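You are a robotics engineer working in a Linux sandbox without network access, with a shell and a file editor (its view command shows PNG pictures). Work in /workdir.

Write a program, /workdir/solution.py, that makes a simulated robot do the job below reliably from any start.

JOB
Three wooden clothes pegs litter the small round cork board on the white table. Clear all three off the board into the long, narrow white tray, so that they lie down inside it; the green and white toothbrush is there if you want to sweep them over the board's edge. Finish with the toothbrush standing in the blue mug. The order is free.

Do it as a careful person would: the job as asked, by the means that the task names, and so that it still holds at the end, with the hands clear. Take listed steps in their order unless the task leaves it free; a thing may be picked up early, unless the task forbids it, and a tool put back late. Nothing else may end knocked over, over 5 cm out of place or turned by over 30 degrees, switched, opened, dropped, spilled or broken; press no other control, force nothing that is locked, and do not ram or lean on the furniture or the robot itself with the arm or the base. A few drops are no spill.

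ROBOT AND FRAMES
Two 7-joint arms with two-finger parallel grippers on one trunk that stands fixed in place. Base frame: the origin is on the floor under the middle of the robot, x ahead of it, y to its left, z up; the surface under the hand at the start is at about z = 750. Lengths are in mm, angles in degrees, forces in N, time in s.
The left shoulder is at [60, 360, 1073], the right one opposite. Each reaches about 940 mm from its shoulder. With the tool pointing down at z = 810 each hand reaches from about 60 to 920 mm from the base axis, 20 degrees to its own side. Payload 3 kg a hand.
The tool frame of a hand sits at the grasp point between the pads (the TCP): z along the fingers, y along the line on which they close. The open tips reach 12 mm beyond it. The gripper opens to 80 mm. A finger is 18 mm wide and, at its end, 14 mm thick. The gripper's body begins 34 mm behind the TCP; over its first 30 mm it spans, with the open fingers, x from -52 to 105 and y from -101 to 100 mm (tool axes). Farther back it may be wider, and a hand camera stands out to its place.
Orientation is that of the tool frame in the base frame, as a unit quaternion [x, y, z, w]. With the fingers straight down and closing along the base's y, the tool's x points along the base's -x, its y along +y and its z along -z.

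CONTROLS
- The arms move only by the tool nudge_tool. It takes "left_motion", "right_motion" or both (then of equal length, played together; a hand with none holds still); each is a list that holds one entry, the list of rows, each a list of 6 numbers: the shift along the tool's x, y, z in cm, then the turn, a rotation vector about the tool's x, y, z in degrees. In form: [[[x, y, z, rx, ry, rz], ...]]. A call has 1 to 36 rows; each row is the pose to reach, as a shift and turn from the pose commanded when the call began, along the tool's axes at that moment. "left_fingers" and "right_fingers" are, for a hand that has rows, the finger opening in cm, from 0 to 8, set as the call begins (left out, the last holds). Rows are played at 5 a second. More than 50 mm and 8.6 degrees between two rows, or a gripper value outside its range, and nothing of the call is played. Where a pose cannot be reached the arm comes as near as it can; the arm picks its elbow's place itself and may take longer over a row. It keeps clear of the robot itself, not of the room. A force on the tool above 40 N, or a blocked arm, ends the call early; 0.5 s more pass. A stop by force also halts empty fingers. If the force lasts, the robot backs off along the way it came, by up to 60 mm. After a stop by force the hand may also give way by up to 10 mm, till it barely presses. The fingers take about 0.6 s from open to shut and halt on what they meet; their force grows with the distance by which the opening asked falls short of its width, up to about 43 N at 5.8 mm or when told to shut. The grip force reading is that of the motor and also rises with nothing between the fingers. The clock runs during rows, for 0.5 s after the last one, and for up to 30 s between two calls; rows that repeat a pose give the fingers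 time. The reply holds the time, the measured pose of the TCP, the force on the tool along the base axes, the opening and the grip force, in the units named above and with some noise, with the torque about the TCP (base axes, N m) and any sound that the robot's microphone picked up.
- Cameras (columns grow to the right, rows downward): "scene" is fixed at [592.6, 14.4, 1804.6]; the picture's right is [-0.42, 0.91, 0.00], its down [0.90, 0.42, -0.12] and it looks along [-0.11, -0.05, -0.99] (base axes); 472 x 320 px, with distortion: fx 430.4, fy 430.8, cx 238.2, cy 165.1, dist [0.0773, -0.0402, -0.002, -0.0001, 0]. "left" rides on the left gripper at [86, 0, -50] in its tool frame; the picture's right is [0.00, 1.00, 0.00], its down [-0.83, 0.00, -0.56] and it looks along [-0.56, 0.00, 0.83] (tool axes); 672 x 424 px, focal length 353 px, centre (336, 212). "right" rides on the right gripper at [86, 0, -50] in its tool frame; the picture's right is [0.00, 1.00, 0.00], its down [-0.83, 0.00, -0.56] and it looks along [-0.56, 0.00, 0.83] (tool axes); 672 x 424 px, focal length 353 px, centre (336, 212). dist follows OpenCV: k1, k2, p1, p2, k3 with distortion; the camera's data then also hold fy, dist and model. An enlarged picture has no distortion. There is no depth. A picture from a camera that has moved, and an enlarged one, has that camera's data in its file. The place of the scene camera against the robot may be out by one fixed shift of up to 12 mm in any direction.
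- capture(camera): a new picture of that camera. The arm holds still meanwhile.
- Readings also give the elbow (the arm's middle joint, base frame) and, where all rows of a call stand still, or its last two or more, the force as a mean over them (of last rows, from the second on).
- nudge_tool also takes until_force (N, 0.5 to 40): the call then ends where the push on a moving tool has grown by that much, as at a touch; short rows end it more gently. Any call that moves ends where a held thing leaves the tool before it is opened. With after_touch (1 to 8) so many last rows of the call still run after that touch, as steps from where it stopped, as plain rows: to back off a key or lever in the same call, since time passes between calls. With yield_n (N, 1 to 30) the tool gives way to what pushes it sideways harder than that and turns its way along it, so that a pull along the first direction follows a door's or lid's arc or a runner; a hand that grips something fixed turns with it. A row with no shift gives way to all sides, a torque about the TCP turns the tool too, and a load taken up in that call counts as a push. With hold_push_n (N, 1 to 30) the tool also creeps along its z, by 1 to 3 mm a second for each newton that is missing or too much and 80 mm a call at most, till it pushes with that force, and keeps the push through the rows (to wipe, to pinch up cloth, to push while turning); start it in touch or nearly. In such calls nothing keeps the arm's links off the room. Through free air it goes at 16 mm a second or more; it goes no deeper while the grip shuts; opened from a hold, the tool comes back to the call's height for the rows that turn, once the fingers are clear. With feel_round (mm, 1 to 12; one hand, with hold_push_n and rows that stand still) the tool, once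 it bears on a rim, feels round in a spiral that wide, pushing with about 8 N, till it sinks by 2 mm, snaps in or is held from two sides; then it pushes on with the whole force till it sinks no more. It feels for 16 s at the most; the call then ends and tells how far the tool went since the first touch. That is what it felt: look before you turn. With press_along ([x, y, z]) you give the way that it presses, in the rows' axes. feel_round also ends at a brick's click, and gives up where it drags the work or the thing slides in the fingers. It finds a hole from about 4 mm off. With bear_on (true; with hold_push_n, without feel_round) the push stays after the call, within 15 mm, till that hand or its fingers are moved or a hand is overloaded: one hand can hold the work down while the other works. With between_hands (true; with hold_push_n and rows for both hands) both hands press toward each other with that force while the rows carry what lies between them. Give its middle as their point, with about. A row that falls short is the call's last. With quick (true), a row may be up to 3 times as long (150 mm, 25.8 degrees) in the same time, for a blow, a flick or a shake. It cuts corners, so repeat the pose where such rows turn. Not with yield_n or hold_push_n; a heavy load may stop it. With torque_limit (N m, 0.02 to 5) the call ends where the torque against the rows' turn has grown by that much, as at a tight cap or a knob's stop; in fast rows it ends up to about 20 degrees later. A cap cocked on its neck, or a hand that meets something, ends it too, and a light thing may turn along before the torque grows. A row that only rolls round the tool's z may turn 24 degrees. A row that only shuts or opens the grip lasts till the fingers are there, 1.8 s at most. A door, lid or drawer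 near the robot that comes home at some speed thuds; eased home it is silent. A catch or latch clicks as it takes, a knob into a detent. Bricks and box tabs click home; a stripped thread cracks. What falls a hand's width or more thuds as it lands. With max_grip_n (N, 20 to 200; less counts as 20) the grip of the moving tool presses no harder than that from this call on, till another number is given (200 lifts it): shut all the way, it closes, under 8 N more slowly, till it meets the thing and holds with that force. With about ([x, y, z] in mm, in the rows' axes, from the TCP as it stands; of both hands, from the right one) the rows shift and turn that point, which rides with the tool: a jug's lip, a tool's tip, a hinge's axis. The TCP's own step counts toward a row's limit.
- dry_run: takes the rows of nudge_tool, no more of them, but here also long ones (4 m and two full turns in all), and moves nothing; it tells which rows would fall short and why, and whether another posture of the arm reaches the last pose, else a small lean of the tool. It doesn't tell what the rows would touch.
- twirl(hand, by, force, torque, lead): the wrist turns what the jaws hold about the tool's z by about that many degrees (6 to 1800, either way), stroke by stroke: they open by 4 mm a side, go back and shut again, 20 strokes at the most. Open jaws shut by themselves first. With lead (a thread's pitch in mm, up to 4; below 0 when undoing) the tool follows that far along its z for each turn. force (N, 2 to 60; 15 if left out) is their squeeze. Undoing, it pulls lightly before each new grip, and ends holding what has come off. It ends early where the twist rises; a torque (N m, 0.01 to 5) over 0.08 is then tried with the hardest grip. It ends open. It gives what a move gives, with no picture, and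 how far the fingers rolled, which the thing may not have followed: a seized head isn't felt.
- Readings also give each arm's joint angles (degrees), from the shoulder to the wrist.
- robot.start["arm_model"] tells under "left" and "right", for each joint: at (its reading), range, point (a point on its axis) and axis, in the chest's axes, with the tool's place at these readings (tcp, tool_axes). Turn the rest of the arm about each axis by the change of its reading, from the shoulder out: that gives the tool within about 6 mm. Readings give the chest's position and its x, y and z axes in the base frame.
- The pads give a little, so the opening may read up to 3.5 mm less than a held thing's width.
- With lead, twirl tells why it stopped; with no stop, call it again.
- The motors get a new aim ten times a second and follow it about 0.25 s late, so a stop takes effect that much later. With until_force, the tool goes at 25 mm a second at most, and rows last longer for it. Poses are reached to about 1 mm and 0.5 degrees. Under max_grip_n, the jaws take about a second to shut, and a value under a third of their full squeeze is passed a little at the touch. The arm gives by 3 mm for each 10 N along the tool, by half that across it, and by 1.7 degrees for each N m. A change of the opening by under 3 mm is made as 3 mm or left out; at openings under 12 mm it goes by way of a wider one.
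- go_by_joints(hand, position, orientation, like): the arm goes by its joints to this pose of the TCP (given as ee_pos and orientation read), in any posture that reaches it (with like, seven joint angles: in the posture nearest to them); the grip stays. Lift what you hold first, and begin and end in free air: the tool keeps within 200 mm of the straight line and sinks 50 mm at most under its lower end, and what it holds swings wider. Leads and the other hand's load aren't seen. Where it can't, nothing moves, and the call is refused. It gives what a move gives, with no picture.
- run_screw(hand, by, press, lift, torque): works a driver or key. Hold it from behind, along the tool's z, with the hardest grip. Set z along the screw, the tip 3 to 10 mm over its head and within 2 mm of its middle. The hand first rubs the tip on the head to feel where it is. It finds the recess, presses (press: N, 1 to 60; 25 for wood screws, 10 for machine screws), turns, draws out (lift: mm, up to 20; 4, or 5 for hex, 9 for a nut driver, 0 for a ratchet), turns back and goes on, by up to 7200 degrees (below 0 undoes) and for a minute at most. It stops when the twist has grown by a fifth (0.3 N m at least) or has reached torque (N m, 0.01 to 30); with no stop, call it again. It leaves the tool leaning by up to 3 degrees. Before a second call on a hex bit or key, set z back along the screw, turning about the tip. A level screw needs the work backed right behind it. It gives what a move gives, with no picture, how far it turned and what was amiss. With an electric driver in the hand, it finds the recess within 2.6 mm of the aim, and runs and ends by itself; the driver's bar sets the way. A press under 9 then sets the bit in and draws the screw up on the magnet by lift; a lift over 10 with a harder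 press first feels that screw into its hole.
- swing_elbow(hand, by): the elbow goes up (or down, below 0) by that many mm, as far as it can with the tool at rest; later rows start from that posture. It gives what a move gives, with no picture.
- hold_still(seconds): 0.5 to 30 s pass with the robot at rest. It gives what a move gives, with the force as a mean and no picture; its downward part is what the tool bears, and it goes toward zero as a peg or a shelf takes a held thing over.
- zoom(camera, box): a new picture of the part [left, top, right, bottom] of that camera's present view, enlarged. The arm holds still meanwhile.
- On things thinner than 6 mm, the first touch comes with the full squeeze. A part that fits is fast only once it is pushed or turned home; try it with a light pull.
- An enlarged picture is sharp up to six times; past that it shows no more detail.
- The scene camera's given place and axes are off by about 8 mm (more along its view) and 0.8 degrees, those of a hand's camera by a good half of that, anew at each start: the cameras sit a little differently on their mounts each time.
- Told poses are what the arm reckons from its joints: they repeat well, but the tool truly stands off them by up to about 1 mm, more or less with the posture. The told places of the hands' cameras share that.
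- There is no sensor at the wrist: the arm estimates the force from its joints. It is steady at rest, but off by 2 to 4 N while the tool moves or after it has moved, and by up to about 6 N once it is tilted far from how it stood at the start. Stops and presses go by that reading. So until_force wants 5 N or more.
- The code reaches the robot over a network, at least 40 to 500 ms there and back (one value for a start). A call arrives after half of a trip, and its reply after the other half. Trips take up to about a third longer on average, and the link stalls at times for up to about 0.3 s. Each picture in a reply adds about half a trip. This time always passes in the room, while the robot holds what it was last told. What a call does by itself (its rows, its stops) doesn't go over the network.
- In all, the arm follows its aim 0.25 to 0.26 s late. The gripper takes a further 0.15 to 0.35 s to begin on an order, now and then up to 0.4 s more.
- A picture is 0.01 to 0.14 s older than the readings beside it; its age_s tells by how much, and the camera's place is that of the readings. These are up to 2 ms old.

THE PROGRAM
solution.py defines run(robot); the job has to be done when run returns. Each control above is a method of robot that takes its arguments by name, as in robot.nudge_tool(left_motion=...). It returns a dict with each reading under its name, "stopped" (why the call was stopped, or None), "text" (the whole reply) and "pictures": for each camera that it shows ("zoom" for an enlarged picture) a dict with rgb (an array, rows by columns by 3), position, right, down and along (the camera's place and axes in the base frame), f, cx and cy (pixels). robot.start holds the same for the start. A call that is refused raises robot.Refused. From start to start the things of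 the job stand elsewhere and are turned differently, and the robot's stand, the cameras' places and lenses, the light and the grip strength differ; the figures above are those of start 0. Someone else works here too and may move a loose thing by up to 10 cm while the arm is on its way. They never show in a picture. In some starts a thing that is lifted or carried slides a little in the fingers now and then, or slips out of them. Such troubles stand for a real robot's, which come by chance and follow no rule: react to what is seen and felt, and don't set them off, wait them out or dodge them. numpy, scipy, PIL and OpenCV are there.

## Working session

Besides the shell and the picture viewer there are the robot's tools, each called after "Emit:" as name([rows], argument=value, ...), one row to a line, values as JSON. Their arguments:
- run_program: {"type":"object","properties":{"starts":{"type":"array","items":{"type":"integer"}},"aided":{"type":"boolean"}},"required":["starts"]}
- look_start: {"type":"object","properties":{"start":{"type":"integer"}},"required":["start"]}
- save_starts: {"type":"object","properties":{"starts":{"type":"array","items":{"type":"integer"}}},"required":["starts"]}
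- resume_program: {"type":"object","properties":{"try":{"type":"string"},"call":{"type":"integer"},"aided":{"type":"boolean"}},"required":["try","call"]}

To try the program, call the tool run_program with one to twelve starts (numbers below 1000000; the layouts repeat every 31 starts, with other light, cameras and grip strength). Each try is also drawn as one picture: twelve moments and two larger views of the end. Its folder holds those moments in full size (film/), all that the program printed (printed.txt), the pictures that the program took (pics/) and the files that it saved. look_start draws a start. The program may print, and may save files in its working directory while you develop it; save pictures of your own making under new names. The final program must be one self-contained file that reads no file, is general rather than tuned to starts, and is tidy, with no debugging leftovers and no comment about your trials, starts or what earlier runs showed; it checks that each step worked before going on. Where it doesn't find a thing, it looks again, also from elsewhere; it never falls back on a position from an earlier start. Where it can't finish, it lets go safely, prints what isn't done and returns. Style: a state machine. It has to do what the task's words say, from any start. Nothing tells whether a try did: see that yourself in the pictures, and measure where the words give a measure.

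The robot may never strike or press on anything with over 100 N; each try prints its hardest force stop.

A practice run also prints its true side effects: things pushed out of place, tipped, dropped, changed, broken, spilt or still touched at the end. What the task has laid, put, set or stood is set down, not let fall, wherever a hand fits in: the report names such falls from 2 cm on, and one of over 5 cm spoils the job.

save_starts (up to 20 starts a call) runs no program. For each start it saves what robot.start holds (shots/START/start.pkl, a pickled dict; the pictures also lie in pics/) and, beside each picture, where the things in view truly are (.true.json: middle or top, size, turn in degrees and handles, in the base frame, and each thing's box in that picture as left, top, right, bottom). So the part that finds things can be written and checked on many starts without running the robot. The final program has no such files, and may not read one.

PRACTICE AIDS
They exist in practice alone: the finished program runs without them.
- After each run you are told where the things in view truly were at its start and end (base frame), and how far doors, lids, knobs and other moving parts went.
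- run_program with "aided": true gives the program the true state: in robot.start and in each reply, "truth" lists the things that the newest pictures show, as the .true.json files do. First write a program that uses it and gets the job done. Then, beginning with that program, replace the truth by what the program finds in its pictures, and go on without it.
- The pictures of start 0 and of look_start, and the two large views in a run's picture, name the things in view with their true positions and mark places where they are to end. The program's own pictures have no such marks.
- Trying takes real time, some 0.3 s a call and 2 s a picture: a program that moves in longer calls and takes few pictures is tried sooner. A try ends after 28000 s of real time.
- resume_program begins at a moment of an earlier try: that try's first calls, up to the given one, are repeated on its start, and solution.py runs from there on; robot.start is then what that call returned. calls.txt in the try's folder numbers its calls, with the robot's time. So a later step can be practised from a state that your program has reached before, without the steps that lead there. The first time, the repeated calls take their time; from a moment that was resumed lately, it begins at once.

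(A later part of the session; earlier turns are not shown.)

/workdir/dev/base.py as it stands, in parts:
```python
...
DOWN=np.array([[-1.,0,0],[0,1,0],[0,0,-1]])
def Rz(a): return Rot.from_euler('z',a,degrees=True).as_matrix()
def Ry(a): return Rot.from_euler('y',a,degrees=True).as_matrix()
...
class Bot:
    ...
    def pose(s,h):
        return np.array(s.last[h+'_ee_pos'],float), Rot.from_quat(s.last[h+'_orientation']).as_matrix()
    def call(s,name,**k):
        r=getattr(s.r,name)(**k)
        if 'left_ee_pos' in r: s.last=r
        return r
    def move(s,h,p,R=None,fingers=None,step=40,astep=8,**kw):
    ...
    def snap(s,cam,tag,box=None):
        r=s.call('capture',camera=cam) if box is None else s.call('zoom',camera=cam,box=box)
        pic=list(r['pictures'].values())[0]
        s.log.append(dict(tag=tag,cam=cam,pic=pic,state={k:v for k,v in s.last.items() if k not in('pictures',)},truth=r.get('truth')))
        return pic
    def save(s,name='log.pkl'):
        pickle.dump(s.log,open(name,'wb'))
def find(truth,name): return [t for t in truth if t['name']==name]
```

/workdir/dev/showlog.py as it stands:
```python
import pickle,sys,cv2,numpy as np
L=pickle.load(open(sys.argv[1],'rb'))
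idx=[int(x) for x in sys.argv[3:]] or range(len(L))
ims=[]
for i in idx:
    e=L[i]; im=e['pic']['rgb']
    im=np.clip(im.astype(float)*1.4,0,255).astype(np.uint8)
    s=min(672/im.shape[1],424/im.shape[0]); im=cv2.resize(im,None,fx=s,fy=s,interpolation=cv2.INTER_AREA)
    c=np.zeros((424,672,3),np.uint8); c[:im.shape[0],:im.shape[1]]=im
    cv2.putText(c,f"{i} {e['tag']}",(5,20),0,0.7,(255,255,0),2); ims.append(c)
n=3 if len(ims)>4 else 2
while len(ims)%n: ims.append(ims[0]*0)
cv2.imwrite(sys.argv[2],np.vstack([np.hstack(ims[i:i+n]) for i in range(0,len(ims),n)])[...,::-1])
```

View /workdir/view/a.png

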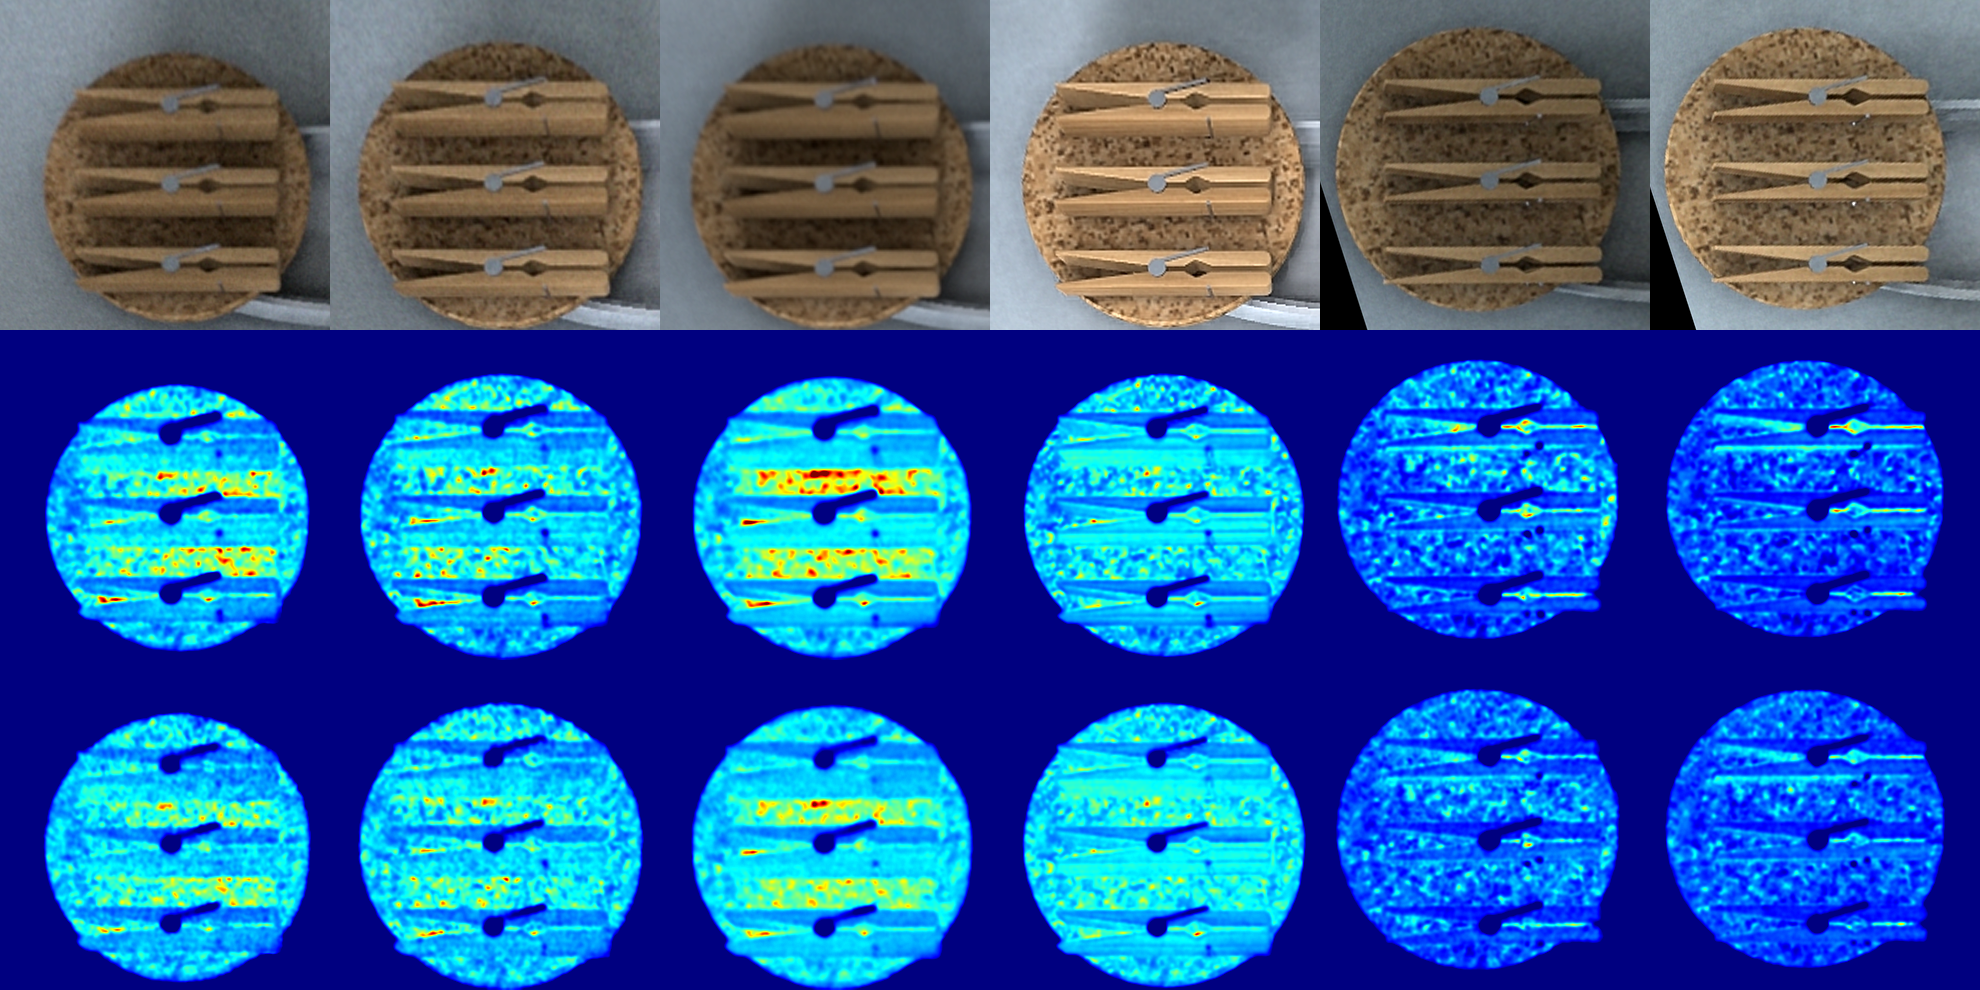

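View /workdir/view/b.png

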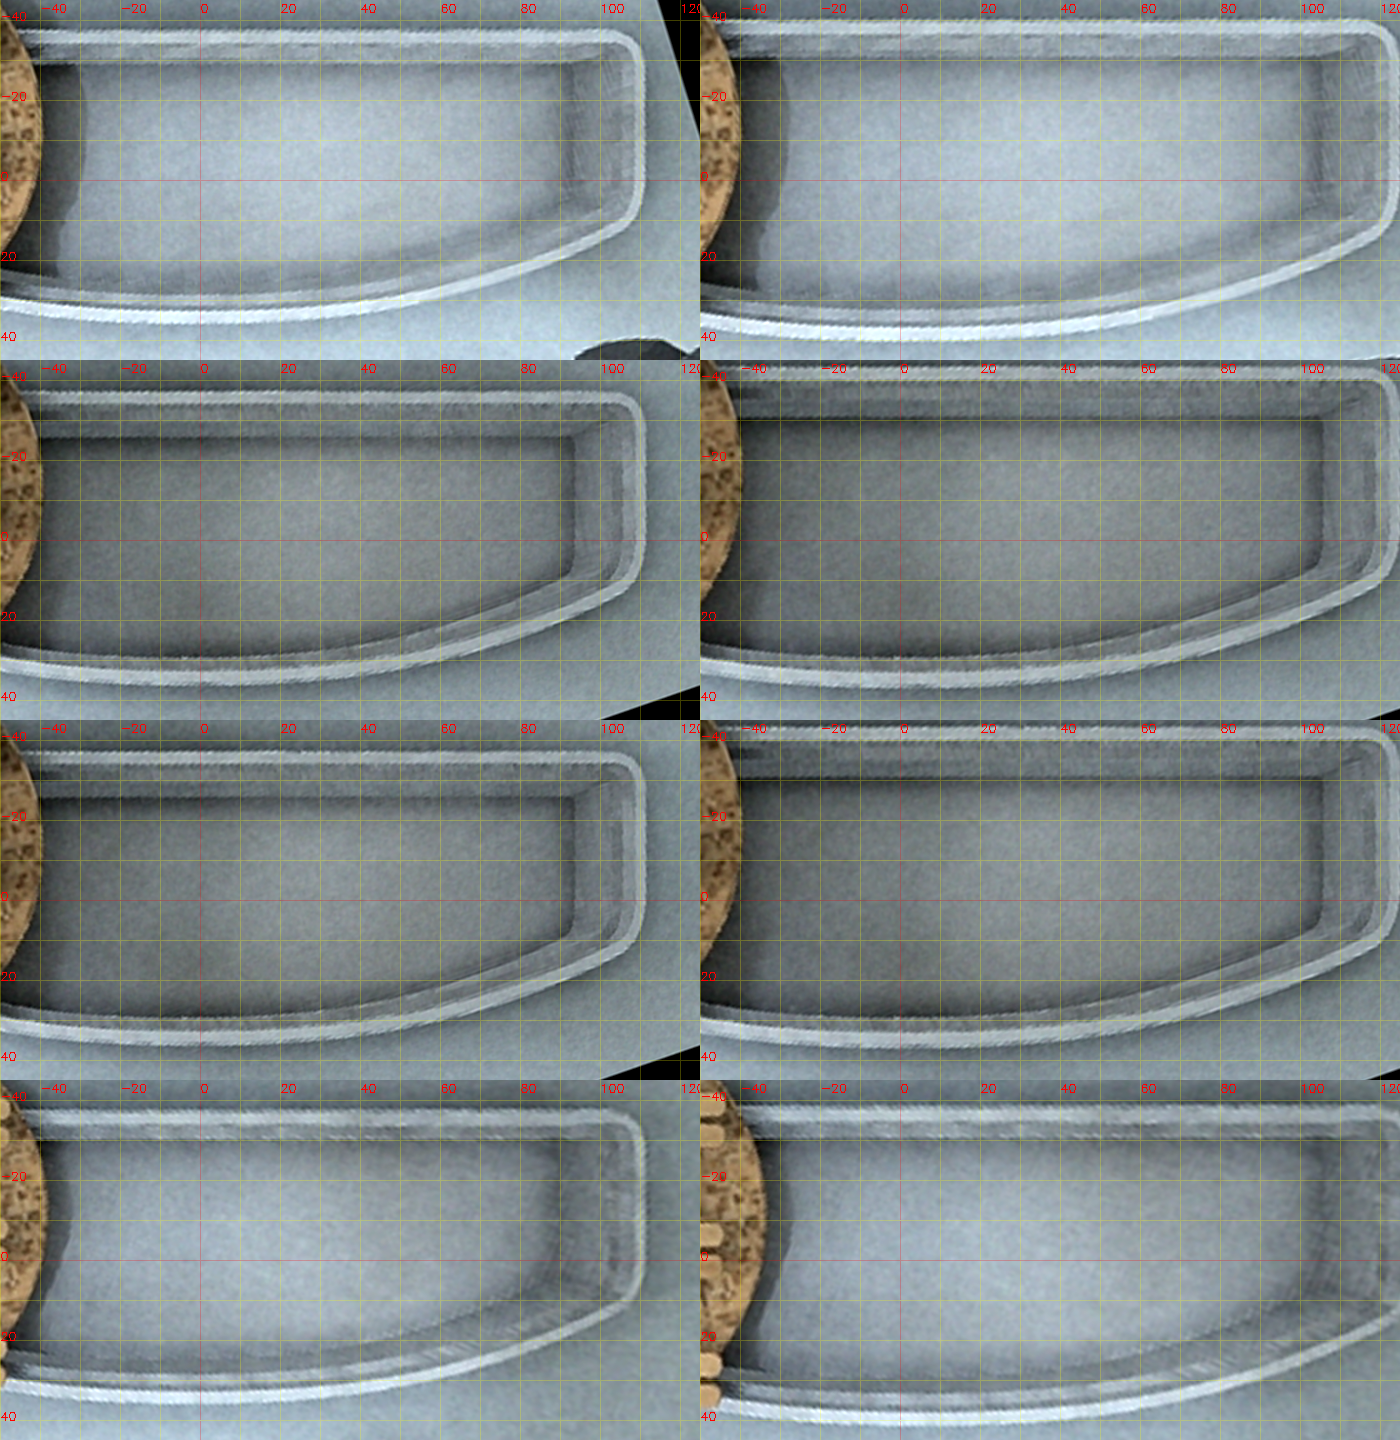

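```bash
cd /workdir; cat > dev/fcal.py <<'E'
import os; os.environ['OMP_NUM_THREADS']='1'; os.environ['OPENBLAS_NUM_THREADS']='1'
import sys; sys.path.insert(0,'dev')
import numpy as np, cv2, pickle, time
from scipy.spatial.transform import Rotation as Rot
from scipy import ndimage
MOUNT_AT=np.array([86.4,0,-50.])
MOUNT_AXES=np.array([[0,1,0],[-0.8268,0,-0.5625],[-0.5625,0,0.8268]]).T
PAD=np.array([(9.1,0,10.0),(9.1,9.4,10.1),(9.1,9.4,-5.1),(9.1,8.3,-5.1),(-7.1,7.5,-5.4),(-7.5,0,-5.2),(-8.4,0,1.6),(-4.6,0,1.9),(-8.3,0,6.4),(-9.0,0,8.6),(-6.9,0,11.1),(-2.6,0,12.6),(2.2,0,10.7),(3.0,0,12.75),(6.3,0,12.2)])
def outline(PAD,width):
    P=[];D=[];S=[];I=[]
    for side in(-1,1):
        V=(PAD+[0,width/2,0])*[1,side,1]
        for i,(a,b) in enumerate(zip(V,np.roll(V,-1,0))):
            n=int(np.linalg.norm(b-a)/1.0)
            if n<3: continue
            for t in np.linspace(0,1,n+1)[1:-1]:
                P.append(a+(b-a)*t); D.append((b-a)/np.linalg.norm(b-a)); S.append(side); I.append((i,t))
    return np.array(P),np.array(D),np.array(S),I
def sample(im,uv):
    return ndimage.map_coordinates(im,[uv[...,1]-.5,uv[...,0]-.5],order=1,mode='constant',cval=np.nan)
def calib(pic,width,PAD=PAD):
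    g=np.log(cv2.GaussianBlur(pic['rgb'].astype(np.float32).mean(2),(0,0),0.7)+20)
    P,D,S,I=outline(PAD,width)
    def px(x,Q=P):
        q=((Q-MOUNT_AT)@MOUNT_AXES-x[:3])@Rot.from_rotvec(x[3:],degrees=True).as_matrix()
        return q[:,:2]/q[:,2:]*pic['f']+[pic['cx'],pic['cy']]
    t=px(np.zeros(6),P+D*.1)-px(np.zeros(6)); t/=np.linalg.norm(t,axis=1)[:,None]
    N=np.c_[t[:,1],-t[:,0]]*S[:,None]
    q=(P-MOUNT_AT)@MOUNT_AXES
    G=np.stack(np.meshgrid(np.arange(-10,10.1,.6),np.arange(-10,10.1,.6),np.arange(-21,21.1,1.5)),-1).reshape(-1,1,3)
    k=slice(None,None,3); d=q[k]-G; uv=d[...,:2]/d[...,2:]*pic['f']+[pic['cx'],pic['cy']]
    sc=np.nan_to_num(np.clip(sample(g,uv+3*N[k])-sample(g,uv-3*N[k]),-.4,.4),nan=0.1).mean(1)
    x=np.r_[G[sc.argmax(),0],0,0,0]; sig=np.array([8,8,12,.3,.3,.3])
    for reach in(5,3,2,2):
        uv=px(x); o=np.arange(-reach,reach+.01,.25)
        L=uv[:,None]+o[None,:,None]*N[:,None]
        e=np.nan_to_num(np.exp(sample(g,L+.75*N[:,None]))-np.exp(sample(g,L-.75*N[:,None])))
        j=e.argmax(1); ok=(e.max(1)>6)&(j>0)&(j<len(o)-1)
        w=np.clip(e-0.7*e.max(1,keepdims=True),0,None)+1e-9; r=(w*o).sum(1)/w.sum(1)
        J=np.stack([((px(x+1e-3*np.eye(6)[i])-uv)*N).sum(1)/1e-3 for i in range(6)],1)
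        W=ok/np.sqrt(1+(r/(reach/3))**2)/1.0
        x=x+np.linalg.lstsq(np.r_[J*W[:,None],np.diag(1/sig)],np.r_[r*W,-x/sig],rcond=None)[0]
    return x,(ok&(abs(r)<1)).mean(),r,ok,sc.max()
if __name__=='__main__':
    np.set_printoptions(suppress=True,linewidth=200)
    cal=pickle.load(open('dev/cal.pkl','rb'))
    for s,h in cal:
        L=pickle.load(open(f'runs/004_start{s}/log.pkl','rb'))
        E=[e for e in L if e['cam']==h and e['tag']in('ba','fing80')][:4]
        print(s,h,np.round(cal[s,h][:6],2))
        for e in E[::3]:
            t=time.time(); x,q,r,ok,sc=calib(e['pic'],e['state'][h+'_width']); print('      ',np.round(x,2),round(q,2),round(sc,2),round(time.time()-t,2))
    X=[];R=[]
    for s in range(40):
        d=pickle.load(open(f'shots/{s}/start.pkl','rb'))
        for h in('left','right'):
            x,q,r,ok,sc=calib(d['pictures'][h],d[h+'_width']); X.append(np.r_[x,q,sc,d['pictures'][h]['f']]); R.append(np.where(ok,r,np.nan))
    X=np.array(X); print('mean',X.mean(0).round(2),'\nsd',X.std(0).round(2),'\nmin',X.min(0).round(2),'\nmax',X.max(0).round(2))
    print(np.round(np.nanmedian(R,0),1))
    pickle.dump(X,open('dev/startcal.pkl','wb'))
E
python3 dev/fcal.py
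```

```text
2 left [-0.38 -3.86 16.25  0.34 -0.11  0.37]
       [-0.12 -2.86  5.81  0.06  0.01  0.21] 0.71 0.31 0.26
       [-0.12 -2.84  5.73  0.08  0.02  0.21] 0.71 0.31 0.14
2 right [ -3.94   0.04 -10.04  -0.53  -0.2    0.26]
       [-4.25  1.09 -9.76  0.04 -0.    0.08] 0.99 0.4 0.16
       [-4.18  1.16 -9.8   0.08 -0.03  0.1 ] 0.99 0.4 0.14
28 left [-1.21 -0.38  1.06  0.31  0.18 -0.08]
       [-1.06 -0.41  0.16  0.22  0.08 -0.13] 0.97 0.4 0.15
       [-1.   -0.34  0.23  0.23  0.06 -0.11] 0.96 0.37 0.15
28 right [ 2.08  2.09 11.38  0.05 -0.12  0.52]
       [ 1.75  1.78 11.62 -0.08  0.07  0.25] 0.6 0.32 0.14
       [ 1.75  1.88 11.66 -0.03  0.09  0.28] 0.63 0.31 0.14
18 left [ -1.78   2.17 -11.01   0.41  -0.13   0.24]
       [ -2.26   1.68 -10.18   0.26   0.05   0.19] 0.99 0.4 0.15
       [ -2.23   1.69 -10.04   0.24   0.05   0.2 ] 0.98 0.4 0.15
18 right [ 1.35 -3.47 -0.88  0.11  0.17  0.08]
       [ 1.6  -3.52 -1.73  0.07  0.06  0.05] 0.78 0.36 0.15
       [ 1.58 -3.56 -1.7   0.05  0.05  0.03] 0.79 0.36 0.14
mean [ -0.43   0.31  -0.28   0.12   0.04   0.     0.83   0.36 353.4 ] 
sd [2.41 2.67 5.07 0.09 0.13 0.27 0.1  0.04 0.  ] 
min [ -5.39  -6.42 -10.1   -0.08  -0.32  -0.81   0.6    0.27 353.4 ] 
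max [  4.94   5.92  11.67   0.31   0.45   0.77   1.     0.4  353.4 ]
[ 0.4  0.4  0.5  0.5  0.5  0.6  0.6  0.4 -0.3 -0.1 -0.1 -0.1 -0.1 -0.1 -0.  -0.  -0.  -0.  -0.  -0.  -0.  -0.  -0.2 -0.1 -0.   0.1  0.2  0.3  0.3  0.4  0.5  0.6  0.6  0.7  0.8  0.8  0.9  0.6  0.5
  0.4  0.3  0.1  0.   1.   0.9  0.7  0.5  0.3  0.1  0.1  0.5  0.5  0.5  0.5 -0.2  0.1  0.7  0.9  0.7  0.8  0.9  0.7  0.6  0.1  0.3  0.3  0.3  0.4  0.4  0.5  0.5  0.5  0.5  0.5  0.6 -0.2 -0.1 -0.1
 -0.1 -0.  -0.   0.   0.   0.   0.   0.   0.   0.   0.  -0.3 -0.2 -0.   0.   0.1  0.2  0.3  0.4  0.4  0.6  0.7  0.7  0.8  0.8  0.9  0.5  0.4  0.3  0.1  0.1 -0.1  1.   0.8  0.7  0.5  0.3  0.2  0.1
  0.5  0.5  0.4  0.4 -0.3  0.1  0.7  0.9  0.7  0.9  0.9  0.8  0.7  0.1  0.4  0.2  0.2]
```

```bash
cd /workdir; cat > dev/fcal2.py <<'E'
from fcal import *
np.set_printoptions(suppress=True,linewidth=200)
cal=pickle.load(open('dev/cal.pkl','rb'))
D=[]
for s,h in cal:
    if (s,h)==(2,'left'): continue
    L=pickle.load(open(f'runs/004_start{s}/log.pkl','rb'))
    for e in [e for e in L if e['cam']==h and e['tag']in('ba','fingz80')][:4]: D.append((e['pic'],e['state'][h+'_width'],cal[s,h][:6]))
for s in range(40):
    d=pickle.load(open(f'shots/{s}/start.pkl','rb'))
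    for h in('left','right'): D.append((d['pictures'][h],d[h+'_width'],None))
V=PAD.copy()
for it in range(4):
    H=np.diag(np.full(V.size,1/0.4**2)); b=-(V-PAD).ravel()/0.4**2; Q=[];E=[]
    for pic,w,x0 in D:
        x,q,r,ok,sc=calib(pic,w,V); Q.append(np.r_[x,q])
        if x0 is not None: E.append(x-x0)
        P,Dr,S,I=outline(V,w)
        def px(x,Q=P):
            q=((Q-MOUNT_AT)@MOUNT_AXES-x[:3])@Rot.from_rotvec(x[3:],degrees=True).as_matrix()
            return q[:,:2]/q[:,2:]*pic['f']+[pic['cx'],pic['cy']]
        uv=px(x); t=px(x,P+Dr*.1)-uv; t/=np.linalg.norm(t,axis=1)[:,None]; N=np.c_[t[:,1],-t[:,0]]*S[:,None]
        J=np.stack([((px(x+1e-3*np.eye(6)[i])-uv)*N).sum(1)/1e-3 for i in range(6)],1)
        K=np.zeros((len(P),len(V),3))
        for a in range(3):
            dd=((px(x,P+1e-3*np.eye(3)[a]*np.c_[S*0+1,S,S*0+1])-uv)*N).sum(1)/1e-3
            for n,(i,tt) in enumerate(I): K[n,i,a]+=dd[n]*(1-tt); K[n,(i+1)%len(V),a]+=dd[n]*tt
        K=K.reshape(len(P),-1); W=ok/np.sqrt(1+(r/.6)**2)/1.5
        sig=np.array([3,3,6,.3,.3,.3]) if x0 is None else np.array([.5,.5,1,.1,.1,.15]); m=np.zeros(6) if x0 is None else x0
        A=np.r_[np.c_[J,K]*W[:,None],np.c_[np.diag(1/sig),np.zeros((6,V.size))]]; y=np.r_[r*W,(m-x)/sig]
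        M=A.T@A; g=A.T@y; Mi=np.linalg.inv(M[:6,:6])
        H+=M[6:,6:]-M[6:,:6]@Mi@M[:6,6:]; b+=g[6:]-M[6:,:6]@Mi@g[:6]
    print(np.mean(Q,0).round(2),np.std(Q,0).round(2),np.min(Q,0)[-1].round(2),'err',np.mean(E,0).round(2),np.std(E,0).round(2))
    if it<3: V=V+np.linalg.solve(H,b).reshape(-1,3)
print([tuple(float(x) for x in np.round(v,2)) for v in V])
E
cd /workdir && python3 dev/fcal2.py
cat > dev/ex3.py <<'E'
def rep(tag,b,h): 
    r=b.last; print(tag,r['time'],r[h+'_ee_pos'],'F',r[h+'_contact_force'],'w',r[h+'_width'],'g',r[h+'_grasp_force'],r['stopped'] or '', [l for l in r['text'].split('\n') if 'sound' in l or 'heard' in l])
def wrap(a,c=0): return (a-c+180)%360-180+c
def run(robot):
    b=Bot(robot); T=robot.start['truth']; h='left'
    tr=find(T,'drip tray')[0]; a=np.radians(tr['yaw']); u=np.array([np.cos(a),np.sin(a),0]); v=np.array([np.sin(a),-np.cos(a),0]); c=np.array(tr['centre'])*[1,1,0]
    b.move('right',[400,-380,1200],DOWN)
    pegs=sorted(find(T,'clothes peg'),key=lambda t:(np.array(t['centre'])-c)@v)
    for k,(pg,(vv,da)) in enumerate(zip(pegs,[(-19.5,0),(-5,2),(10.7,4.5)])):
        yaw=(pg['yaw']-90+120)%180-120; p=np.array(pg['centre'])*[1,1,0]; R=Rz(yaw)@DOWN
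        b.move(h,p+[0,0,850],R,fingers=80); b.move(h,p+[0,0,850],R); b.snap(h,'hover')
        b.move(h,p+[0,0,793],R,until_force=7); rep('down',b,h)
        b.move(h,p+[0,0,793],R,fingers=0); rep('shut',b,h)
        b.move(h,p+[0,0,815],R,step=10); rep('lift',b,h); b.snap(h,'held')
        q=c+u*26+v*vv; R=Rz(yaw+tr['yaw']-pg['yaw']+da)@DOWN
        b.move(h,q+[0,0,815],R,step=20); rep('over',b,h)
        b.move(h,q+[0,0,772],R,step=10); rep('low',b,h)
        if b.last[h+'_width']>50:
            b.move(h,q+[0,0,760],R,step=1,until_force=6); rep('touch',b,h)
        b.move(h,b.pose(h)[0]+[0,0,1],R,fingers=77); b.call('hold_still',seconds=0.5);rep('open',b,h)
        b.move(h,q+[0,0,850],R,step=15); b.snap(h,'placed')
        for t in find(b.log[-1]['truth'],'clothes peg'):
            d=np.array(t['centre'])-c; print('   peg',round(d@u,1),round(d@v,1),d[2],t['yaw']-tr['yaw'],t['tilt'],t['foot_top_z'])
    b.move(h,[400,380,1200],DOWN)
    h='right'; tb=find(T,'old toothbrush')[0]; mug=find(T,'mug')[0]
    m=np.array(mug['centre']); d=(np.array(mug['handles'][0])-m)*[1,1,0]; m=(m-d/np.linalg.norm(d)*19)*[1,1,0]
    a=np.radians(tb['yaw']); hd=np.array([np.cos(a),np.sin(a),0]); g=np.array(tb['centre'])*[1,1,0]+hd*12
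    beta=20; yaw=wrap(tb['yaw'],45)
    R=Rz(yaw)@DOWN@Ry(beta)
    b.move(h,g+[0,0,1100],Rz(yaw/2)@DOWN);b.move(h,g+[0,0,1100],R,fingers=40)
    b.move(h,g+[0,0,830],R); b.snap(h,'tb')
    b.move(h,g+[0,0,772],R); b.move(h,g+[0,0,755],R,step=1,until_force=6); rep('table',b,h)
    b.move(h,b.pose(h)[0]+[0,0,1.5],R); b.move(h,b.pose(h)[0],R,fingers=0);b.call('hold_still',seconds=0.5); rep('shut',b,h)
    z0=b.pose(h)[0][2]
    b.move(h,g+[0,0,900],R,step=20); rep('lift',b,h); b.snap(h,'tbheld')
    b.move(h,g+[0,0,1000],Rz(yaw/2)@DOWN)
    R2=Rz(0)@DOWN@Ry(beta-78)
    end=R.T@(g-hd*107+[0,0,754.5]-(g+[0,0,z0]))
    goal=m+[-8,0,0]-R2@end
    r=robot.dry_run(right_motion=[[[0,0,-5,0,0,0],[0,0,-60,0,-40,0],[-90,0,0,0,0,170]]]); print(r['text'],r.keys())
    r=robot.dry_run(right_motion=[[[0,0,5,0,0,0],[0,0,5,0,-40,0]]]); print(r['text'],r.keys())
    b.move(h,goal+[-80,0,875],R2); b.snap(h,'before'); b.snap('scene','before')
    b.move(h,goal+[0,0,875],R2); rep('above',b,h)
    b.move(h,goal+[0,0,768],R2,step=15); b.move(h,goal+[0,0,750],R2,step=1,until_force=6); rep('floor',b,h); print('end',b.pose(h)[0]+b.pose(h)[1]@end); b.snap(h,'in')
    b.move(h,b.pose(h)[0]+[0,0,1],R2,fingers=30); b.call('hold_still',seconds=0.5)
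    b.move(h,b.pose(h)[0]-R2[:,2]*100,R2,step=15); b.snap(h,'after'); print(find(b.log[-1]['truth'],'old toothbrush'))
    b.move(h,m+[-100,0,1050],DOWN); b.snap(h,'after2')
    b.save()
E
cat dev/base.py dev/ex3.py > solution.py
```

```text
[-0.5   0.28 -0.61  0.12  0.03  0.02  0.82] [2.39 2.55 5.8  0.1  0.12 0.25 0.12] 0.43 err [-0.08  0.08 -0.05  0.05  0.04 -0.1 ] [0.29 0.55 0.69 0.28 0.15 0.09]
[-0.48  0.13 -0.55  0.02  0.03  0.04  0.89] [2.34 2.5  5.78 0.09 0.14 0.26 0.12] 0.58 err [-0.07 -0.06  0.02 -0.03  0.05 -0.1 ] [0.18 0.45 0.71 0.22 0.11 0.07]
[-0.48  0.11 -0.57  0.01  0.03  0.04  0.89] [2.33 2.49 5.77 0.09 0.14 0.26 0.11] 0.61 err [-0.09 -0.09  0.02 -0.05  0.05 -0.1 ] [0.16 0.45 0.72 0.22 0.1  0.07]
[-0.47  0.1  -0.57  0.    0.03  0.04  0.89] [2.33 2.49 5.77 0.09 0.14 0.26 0.11] 0.62 err [-0.09 -0.09  0.01 -0.05  0.05 -0.1 ] [0.16 0.45 0.72 0.22 0.1  0.07]
[(8.87, -0.08, 10.28), (9.17, 9.3, 10.22), (9.51, 9.17, -5.09), (9.11, 7.75, -5.58), (-7.08, 7.64, -5.66), (-7.67, -0.26, -5.16), (-8.45, -0.02, 1.63), (-4.93, 0.05, 1.89), (-8.49, 0.0, 6.24), (-8.94, 0.15, 8.57), (-6.73, -0.13, 11.42), (-2.54, -0.11, 12.76), (2.29, 0.26, 11.0), (2.98, -0.03, 12.63), (6.33, -0.18, 12.15)]
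```

Emit:
run_program(starts=[10,26], aided=true)

```text
start 10: the program ran to its end; ended at 130 s after 76 calls; force stops 0; side effects: none; picture: runs/005_start10/film.png
truly, at the start (base frame, mm): clothes peg middle [682.0, 180.0, 784.0], turned -177.0 degrees; drip tray middle [597.0, 151.0, 761.0], turned -176.0 degrees; clothes peg middle [685.0, 124.0, 784.0], turned -177.0 degrees; clothes peg middle [683.0, 152.0, 784.0], turned -177.0 degrees; old toothbrush middle [321.0, -69.0, 758.0], turned 86.0 degrees; mug middle [594.0, -135.0, 797.0], turned 165.0 degrees; spray bottle middle [573.0, -370.0, 885.0], turned -20.0 degrees; coaster middle [686.0, 146.0, 776.0], turned -177.0 degrees; blue cold water paddle middle [850.0, 348.0, 950.0], turned to -0.0 degrees (shut 0.0, open 20.0); measuring jug middle [577.0, -525.0, 822.0], turned -90.0 degrees; red hot water paddle middle [854.0, 450.0, 950.0], turned to -0.0 degrees (shut 0.0, open 20.0)
truly, at the end (base frame, mm): clothes peg middle [570.0, 159.0, 758.0], turned -172.0 degrees; drip tray middle [597.0, 151.0, 761.0], turned -176.0 degrees; clothes peg middle [571.0, 129.0, 758.0], turned -176.0 degrees; clothes peg middle [572.0, 143.0, 758.0], turned -174.0 degrees; old toothbrush middle [386.0, -125.0, 758.0], turned 77.0 degrees; mug middle [594.0, -135.0, 797.0], turned 165.0 degrees; spray bottle middle [573.0, -370.0, 885.0], turned -20.0 degrees; coaster middle [686.0, 146.0, 776.0], turned -177.0 degrees; measuring jug middle [577.0, -525.0, 822.0], turned -90.0 degrees
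truly, parts that move: blue cold water paddle turns from 0 (shut) to 20 (open) degrees: -0 at the start, -0 to -0 on the way, -0 at the end; red hot water paddle turns from 0 (shut) to 20 (open) degrees: -0 at the start, -0 to -0 on the way, -0 at the end; spray bottle trigger turns from 0 (shut) to 20 (open) degrees: -0 at the start, -0 to -0 on the way, -0 at the end
hanged by as much as was asked; the commanded pose now lies on the row's line, as far along as the tool got []
open 46.2 [572.1, 144.7, 775.6] F [0.3, -0.2, -0.1] w 77.3 g 0.1  []
   peg -86.8 23.0 784.0 -1.0 0 [779.0, 789.0]
   peg 27.5 -20.1 758.0 0.0 0 [753.0, 763.0]
   peg 25.5 -6.2 758.0 2.0 0 [753.0, 763.0]
down 55.0 [682.0, 179.5, 793.3] F [-0.3, -0.7, 1.5] w 77.3 g 0.0  []
shut 56.7 [682.1, 180.1, 793.0] F [0.2, 0.3, 0.0] w 71.4 g 36.2  []
lift 58.2 [681.6, 180.3, 814.8] F [0.8, 0.5, 0.3] w 71.4 g 35.8  []
over 60.8 [570.3, 160.6, 814.8] F [1.1, 0.6, -1.0] w 71.4 g 36.6  []
low 63.1 [569.9, 159.4, 772.2] F [0.3, 1.6, 0.1] w 71.4 g 35.7  []
STOP stopped in row 10 (left hand): the force on the tool changed by as much as was asked; the commanded pose now lies on the row's line, as far along as the tool got
touch 65.9 [570.7, 159.3, 766.9] F [0.5, 0.3, 1.3] w 71.4 g 35.8 stopped in row 10 (left hand): the force on the tool changed by as much as was asked; the commanded pose now lies on the row's line, as far along as the tool got []
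open 68.9 [570.8, 159.2, 768.3] F [0.3, 0.6, 0.9] w 77.3 g 0.0  []
   peg 26.4 9.9 758.0 4.0 0 [753.0, 763.0]
   peg 27.5 -20.1 758.0 0.0 0 [753.0, 763.0]
   peg 25.5 -6.2 758.0 2.0 0 [753.0, 763.0]
STOP stopped in row 11 (right hand): the force on the tool changed by as much as was asked; the commanded pose now lies on the row's line, as far along as the tool got
table 87.3 [322.1, -57.5, 764.6] F [0.1, -0.2, -1.2] w 39.9 g 0.0 stopped in row 11 (right hand): the force on the tool changed by as much as was asked; the commanded pose now lies on the row's line, as far along as the tool got []
shut 91.4 [322.1, -57.5, 766.2] F [0.0, -0.6, -1.3] w 0.0 g 27.6  []
lift 93.7 [320.9, -57.2, 900.0] F [0.7, 1.0, -1.2] w 0.0 g 27.9  []
right hand would fall short: row 3 (row 3: the arm is stretched; short by 736.0 mm and 119.0 degrees; no clear posture reaches the last pose from here) dict_keys(['stopped', 'text', 'right hand would fall short', 'truth', 'pictures'])
every row is in reach dict_keys(['stopped', 'text', 'every row is in reach', 'truth', 'pictures'])
above 102.1 [615.0, -140.2, 982.8] F [-0.2, -1.2, -2.3] w 0.0 g 28.2  []
floor 119.9 [611.6, -140.8, 884.4] F [0.5, -1.2, -0.4] w 0.0 g 27.6  []
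end [ 599.80732696 -143.05477047  777.43393588]
[{'name': 'old toothbrush', 'centre': [386.0, -125.0, 758.0], 'size': [190.0, 15.0, 17.0], 'yaw': 77.0, 'tilt': 11, 'foot_top_z': [749.0, 768.0], 'handles': [[377.0, -162.0, 754.0]]}]

start 26: the program ran to its end; ended at 95 s after 71 calls; force stops 0; side effects: none; picture: runs/005_start26/film.png
truly, at the start (base frame, mm): clothes peg middle [701.0, 182.0, 784.0], turned 173.0 degrees; drip tray middle [612.0, 168.0, 761.0], turned 174.0 degrees; clothes peg middle [694.0, 126.0, 784.0], turned 173.0 degrees; clothes peg middle [697.0, 154.0, 784.0], turned 173.0 degrees; old toothbrush middle [475.0, -135.0, 758.0], turned 65.0 degrees; mug middle [680.0, -84.0, 797.0], turned -16.0 degrees; spray bottle trigger middle [580.0, -309.0, 975.0], turned to -0.0 degrees (shut 0.0, open 20.0); spray bottle middle [615.0, -321.0, 885.0], turned -20.0 degrees; blue cold water paddle middle [850.0, 348.0, 950.0], turned to -0.0 degrees (shut 0.0, open 20.0); coaster middle [699.0, 148.0, 776.0], turned 173.0 degrees; measuring jug middle [620.0, -476.0, 822.0], turned -90.0 degrees
truly, at the end (base frame, mm): clothes peg middle [588.0, 181.0, 758.0], turned 179.0 degrees; drip tray middle [612.0, 168.0, 761.0], turned 174.0 degrees; clothes peg middle [585.0, 152.0, 758.0], turned 174.0 degrees; clothes peg middle [588.0, 165.0, 758.0], turned 176.0 degrees; old toothbrush middle [384.0, -157.0, 758.0], turned 58.0 degrees; mug middle [680.0, -84.0, 797.0], turned -16.0 degrees; spray bottle trigger middle [580.0, -309.0, 975.0], turned to -0.0 degrees (shut 0.0, open 20.0); spray bottle middle [615.0, -321.0, 885.0], turned -20.0 degrees; coaster middle [699.0, 147.0, 776.0], turned 173.0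 degrees
truly, parts that move: spray bottle trigger turns from 0 (shut) to 20 (open) degrees: -0 at the start, -0 to -0 on the way, -0 at the end; blue cold water paddle turns from 0 (shut) to 20 (open) degrees: -0 at the start, -0 to -0 on the way, -0 at the end
l changed by as much as was asked; the commanded pose now lies on the row's line, as far along as the tool got []
open 36.4 [586.4, 165.2, 775.3] F [-0.2, -1.4, 1.2] w 77.5 g 0.1  []
   peg -87.0 23.2 784.0 -1.0 0 [779.0, 789.0]
   peg 25.2 -18.7 758.0 0.0 0 [753.0, 763.0]
   peg 23.6 -5.5 758.0 2.0 0 [753.0, 763.0]
down 43.2 [700.8, 181.9, 793.0] F [0.4, -1.1, 1.5] w 77.5 g 0.1  []
shut 44.6 [701.4, 181.9, 792.7] F [0.4, -1.3, 1.6] w 71.4 g 28.9  []
lift 45.8 [700.7, 181.8, 814.8] F [-0.1, -0.2, -0.3] w 71.4 g 29.1  []
over 47.7 [586.6, 181.1, 815.3] F [0.4, -1.2, 0.1] w 71.4 g 28.9  []
low 49.3 [588.3, 181.4, 771.9] F [0.0, -0.8, 2.3] w 71.4 g 29.4  []
STOP stopped in row 10 (left hand): the force on the tool changed by as much as was asked; the commanded pose now lies on the row's line, as far along as the tool got
touch 52.0 [587.7, 181.7, 766.7] F [0.9, 0.1, 1.8] w 71.4 g 28.4 stopped in row 10 (left hand): the force on the tool changed by as much as was asked; the commanded pose now lies on the row's line, as far along as the tool got []
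open 54.4 [587.5, 181.5, 767.6] F [1.1, -1.0, 0.3] w 77.5 g 0.1  []
   peg 25.2 10.4 758.0 5.0 0 [753.0, 763.0]
   peg 25.2 -18.7 758.0 0.0 0 [753.0, 763.0]
   peg 23.6 -5.5 758.0 2.0 0 [753.0, 763.0]
STOP stopped in row 12 (right hand): the force on the tool changed by as much as was asked; the commanded pose now lies on the row's line, as far along as the tool got
table 69.3 [480.3, -123.8, 764.3] F [1.7, 1.4, -0.1] w 40.1 g 0.0 stopped in row 12 (right hand): the force on the tool changed by as much as was asked; the commanded pose now lies on the row's line, as far along as the tool got []
shut 72.5 [480.6, -124.2, 765.7] F [1.5, 1.2, -0.1] w 0.0 g 22.2  []
lift 74.6 [479.5, -124.0, 900.4] F [1.3, 1.8, -0.3] w 0.0 g 22.4  []
right hand would fall short: row 3 (row 3: the arm is stretched; short by 871.0 mm and 141.0 degrees; no clear posture reaches the last pose from here) dict_keys(['stopped', 'text', 'right hand would fall short', 'truth', 'pictures'])
every row is in reach dict_keys(['stopped', 'text', 'every row is in reach', 'truth', 'pictures'])
above 81.4 [665.0, -78.5, 981.5] F [-1.8, 0.6, -1.1] w 0.0 g 22.3  []
floor 88.0 [664.6, -78.6, 857.5] F [-0.2, 1.7, 0.9] w 0.0 g 23.0  []
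end [653.30499893 -78.89956776 750.51040607]
[{'name': 'old toothbrush', 'centre': [384.0, -157.0, 758.0], 'size': [190.0, 15.0, 17.0], 'yaw': 58.0, 'tilt': 0, 'foot_top_z': [750.0, 767.0], 'handles': [[364.0, -190.0, 754.0]]}]
```

```bash
cd /workdir; for s in 10 26; do cut -c1-130 runs/005_start$s/printed.txt | grep -v STOP | head -22; python3 - <<E
import pickle
for e in pickle.load(open('runs/005_start$s/log.pkl','rb')):
    print(e['tag'],e['state']['time'],[(t['centre'],t['yaw']) for t in e['truth'] if t['name']=='old toothbrush'],e['state']['right_joint angles'] if e['cam']=='right' else '')
E
done; python3 dev/showlog.py runs/005_start26/log.pkl view/a.png 0 1 4 8 9 10 11 12 13
```

```text
down 10.9 [685.1, 123.2, 792.7] F [-1.0, 1.1, 1.1] w 80.1 g 0.2  []
shut 12.9 [685.1, 124.0, 792.7] F [-1.0, 0.9, 0.6] w 71.4 g 35.7  []
lift 14.3 [684.5, 124.0, 815.1] F [-0.2, 0.1, -0.4] w 71.4 g 35.9  []
over 17.1 [572.7, 129.8, 815.6] F [1.6, 1.1, -0.5] w 71.4 g 35.2  []
low 19.0 [572.7, 128.8, 772.2] F [1.4, 0.5, -0.1] w 71.4 g 36.1  []
touch 21.8 [572.8, 129.5, 767.0] F [1.6, 0.5, 0.5] w 71.4 g 35.6 stopped in row 10 (left hand): the force on the tool changed by a
open 24.8 [572.8, 129.5, 767.7] F [1.6, 0.8, -0.5] w 77.3 g 0.0  []
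   peg -86.8 23.0 784.0 -1.0 0 [779.0, 789.0]
   peg 26.5 -20.2 758.0 0.0 0 [753.0, 763.0]
   peg -85.9 -5.0 784.0 -1.0 0 [779.0, 789.0]
down 33.6 [682.5, 151.2, 793.0] F [-0.4, 1.2, 2.5] w 77.3 g 0.0  []
shut 35.2 [683.5, 152.4, 793.4] F [0.3, 0.9, 1.6] w 71.4 g 35.6  []
lift 36.8 [681.9, 152.3, 814.8] F [0.4, 0.5, 0.2] w 71.4 g 35.9  []
over 39.6 [572.1, 144.1, 815.3] F [2.3, 1.4, -1.3] w 71.4 g 35.7  []
low 41.5 [572.1, 144.3, 774.6] F [0.7, 1.0, 7.0] w 71.4 g 36.2  []
touch 43.2 [572.0, 144.3, 774.9] F [1.5, 0.0, 2.0] w 71.4 g 36.5 stopped in row 4 (left hand): the force on the tool changed by as
open 46.2 [572.1, 144.7, 775.6] F [0.3, -0.2, -0.1] w 77.3 g 0.1  []
   peg -86.8 23.0 784.0 -1.0 0 [779.0, 789.0]
   peg 27.5 -20.1 758.0 0.0 0 [753.0, 763.0]
   peg 25.5 -6.2 758.0 2.0 0 [753.0, 763.0]
down 55.0 [682.0, 179.5, 793.3] F [-0.3, -0.7, 1.5] w 77.3 g 0.0  []
shut 56.7 [682.1, 180.1, 793.0] F [0.2, 0.3, 0.0] w 71.4 g 36.2  []
hover 7.2 [([321.0, -69.0, 758.0], 86.0)] 
held 14.3 [([321.0, -69.0, 758.0], 86.0)] 
placed 26.8 [([321.0, -69.0, 758.0], 86.0)] 
hover 29.9 [([321.0, -69.0, 758.0], 86.0)] 
held 36.8 [([321.0, -69.0, 758.0], 86.0)] 
placed 48.1 [([321.0, -69.0, 758.0], 86.0)] 
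hover 51.2 [([321.0, -69.0, 758.0], 86.0)] 
held 58.2 [([321.0, -69.0, 758.0], 86.0)] 
placed 70.9 [([321.0, -69.0, 758.0], 86.0)] 
tb 82.5 [([378.0, -119.0, 758.0], 79.0)] [31.3, 11.9, 20.2, 143.9, -22.1, 44.0, -15.8]
tbheld 93.7 [([386.0, -125.0, 758.0], 77.0)] [30.1, 0.8, 22.9, 144.0, -13.7, 53.1, -23.1]
before 99.7 [([386.0, -125.0, 758.0], 77.0)] [-65.9, -44.8, 95.0, 156.2, -7.7, -28.2, 59.3]
before 99.7 [([386.0, -125.0, 758.0], 77.0)] 
in 119.9 [([386.0, -125.0, 758.0], 77.0)] [-93.4, -54.7, 120.5, 140.2, 4.5, -33.0, 54.1]
after 124.9 [([386.0, -125.0, 758.0], 77.0)] [-85.2, -56.3, 112.3, 145.4, -4.7, -33.0, 65.3]
after2 128.8 [([386.0, -125.0, 758.0], 77.0)] [-28.0, -9.8, 52.5, 128.4, 9.2, 58.2, 19.1]
down 8.8 [694.2, 125.8, 793.3] F [0.0, -1.0, 1.7] w 80.0 g 0.1  []
shut 10.1 [694.0, 125.7, 793.0] F [-0.9, -0.7, 2.2] w 71.4 g 29.0  []
lift 11.3 [693.9, 126.1, 814.6] F [0.0, 0.7, -0.5] w 71.4 g 29.2  []
over 13.2 [583.9, 150.7, 815.4] F [1.0, -1.0, 0.2] w 71.4 g 28.9  []
low 14.8 [584.1, 151.3, 772.2] F [0.4, -2.3, 1.0] w 71.4 g 28.7  []
touch 17.0 [584.0, 151.8, 766.8] F [-0.2, -0.6, 2.3] w 71.4 g 28.8 stopped in row 8 (left hand): the force on the tool changed by 
open 19.4 [584.0, 151.8, 767.8] F [-0.6, -0.1, 0.5] w 77.5 g 0.0  []
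   peg -87.0 23.2 784.0 -1.0 0 [779.0, 789.0]
   peg 26.2 -18.8 758.0 0.0 0 [753.0, 763.0]
   peg -86.0 -5.0 784.0 -1.0 0 [779.0, 789.0]
down 26.5 [697.1, 153.8, 793.4] F [0.4, -0.7, -0.1] w 77.5 g 0.1  []
shut 27.8 [697.3, 153.9, 792.5] F [-0.3, -0.8, 1.2] w 71.4 g 29.0  []
lift 29.0 [696.3, 154.0, 814.7] F [0.4, -1.7, -0.5] w 71.4 g 28.6  []
over 30.9 [585.4, 166.8, 814.9] F [0.9, -0.7, 0.8] w 71.4 g 28.9  []
low 32.5 [586.6, 165.2, 774.8] F [-0.4, 0.0, 9.1] w 71.4 g 29.0  []
touch 34.0 [587.3, 165.2, 775.5] F [-0.5, -1.2, 3.7] w 71.4 g 28.9 stopped in row 4 (left hand): the force on the tool changed by 
open 36.4 [586.4, 165.2, 775.3] F [-0.2, -1.4, 1.2] w 77.5 g 0.1  []
   peg -87.0 23.2 784.0 -1.0 0 [779.0, 789.0]
   peg 25.2 -18.7 758.0 0.0 0 [753.0, 763.0]
   peg 23.6 -5.5 758.0 2.0 0 [753.0, 763.0]
down 43.2 [700.8, 181.9, 793.0] F [0.4, -1.1, 1.5] w 77.5 g 0.1  []
shut 44.6 [701.4, 181.9, 792.7] F [0.4, -1.3, 1.6] w 71.4 g 28.9  []
hover 5.8 [([475.0, -135.0, 758.0], 65.0)] 
held 11.3 [([475.0, -135.0, 758.0], 65.0)] 
placed 21.2 [([475.0, -135.0, 758.0], 65.0)] 
hover 23.4 [([475.0, -135.0, 758.0], 65.0)] 
held 29.0 [([475.0, -135.0, 758.0], 65.0)] 
placed 38.0 [([475.0, -135.0, 758.0], 65.0)] 
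hover 40.1 [([475.0, -135.0, 758.0], 65.0)] 
held 45.8 [([475.0, -135.0, 758.0], 65.0)] 
placed 56.2 [([475.0, -135.0, 758.0], 65.0)] 
tb 65.1 [([475.0, -135.0, 758.0], 65.0)] [22.2, 21.5, 9.9, 127.6, -18.8, 50.1, -18.2]
tbheld 74.6 [([384.0, -157.0, 758.0], 58.0)] [21.2, 12.7, 11.7, 127.5, -15.6, 58.4, -21.3]
before 80.1 [([384.0, -157.0, 758.0], 58.0)] [-73.4, -45.6, 104.0, 142.7, -1.3, -19.7, 55.6]
before 80.1 [([384.0, -157.0, 758.0], 58.0)] 
in 88.0 [([384.0, -157.0, 758.0], 58.0)] [-98.0, -63.2, 123.0, 124.4, 2.0, -26.7, 61.2]
after 92.5 [([384.0, -157.0, 758.0], 58.0)] [-80.1, -54.0, 114.7, 141.5, 4.9, -26.1, 58.9]
after2 95.1 [([384.0, -157.0, 758.0], 58.0)] [-93.1, -11.1, 119.7, 114.3, 10.9, 60.5, 21.7]
```

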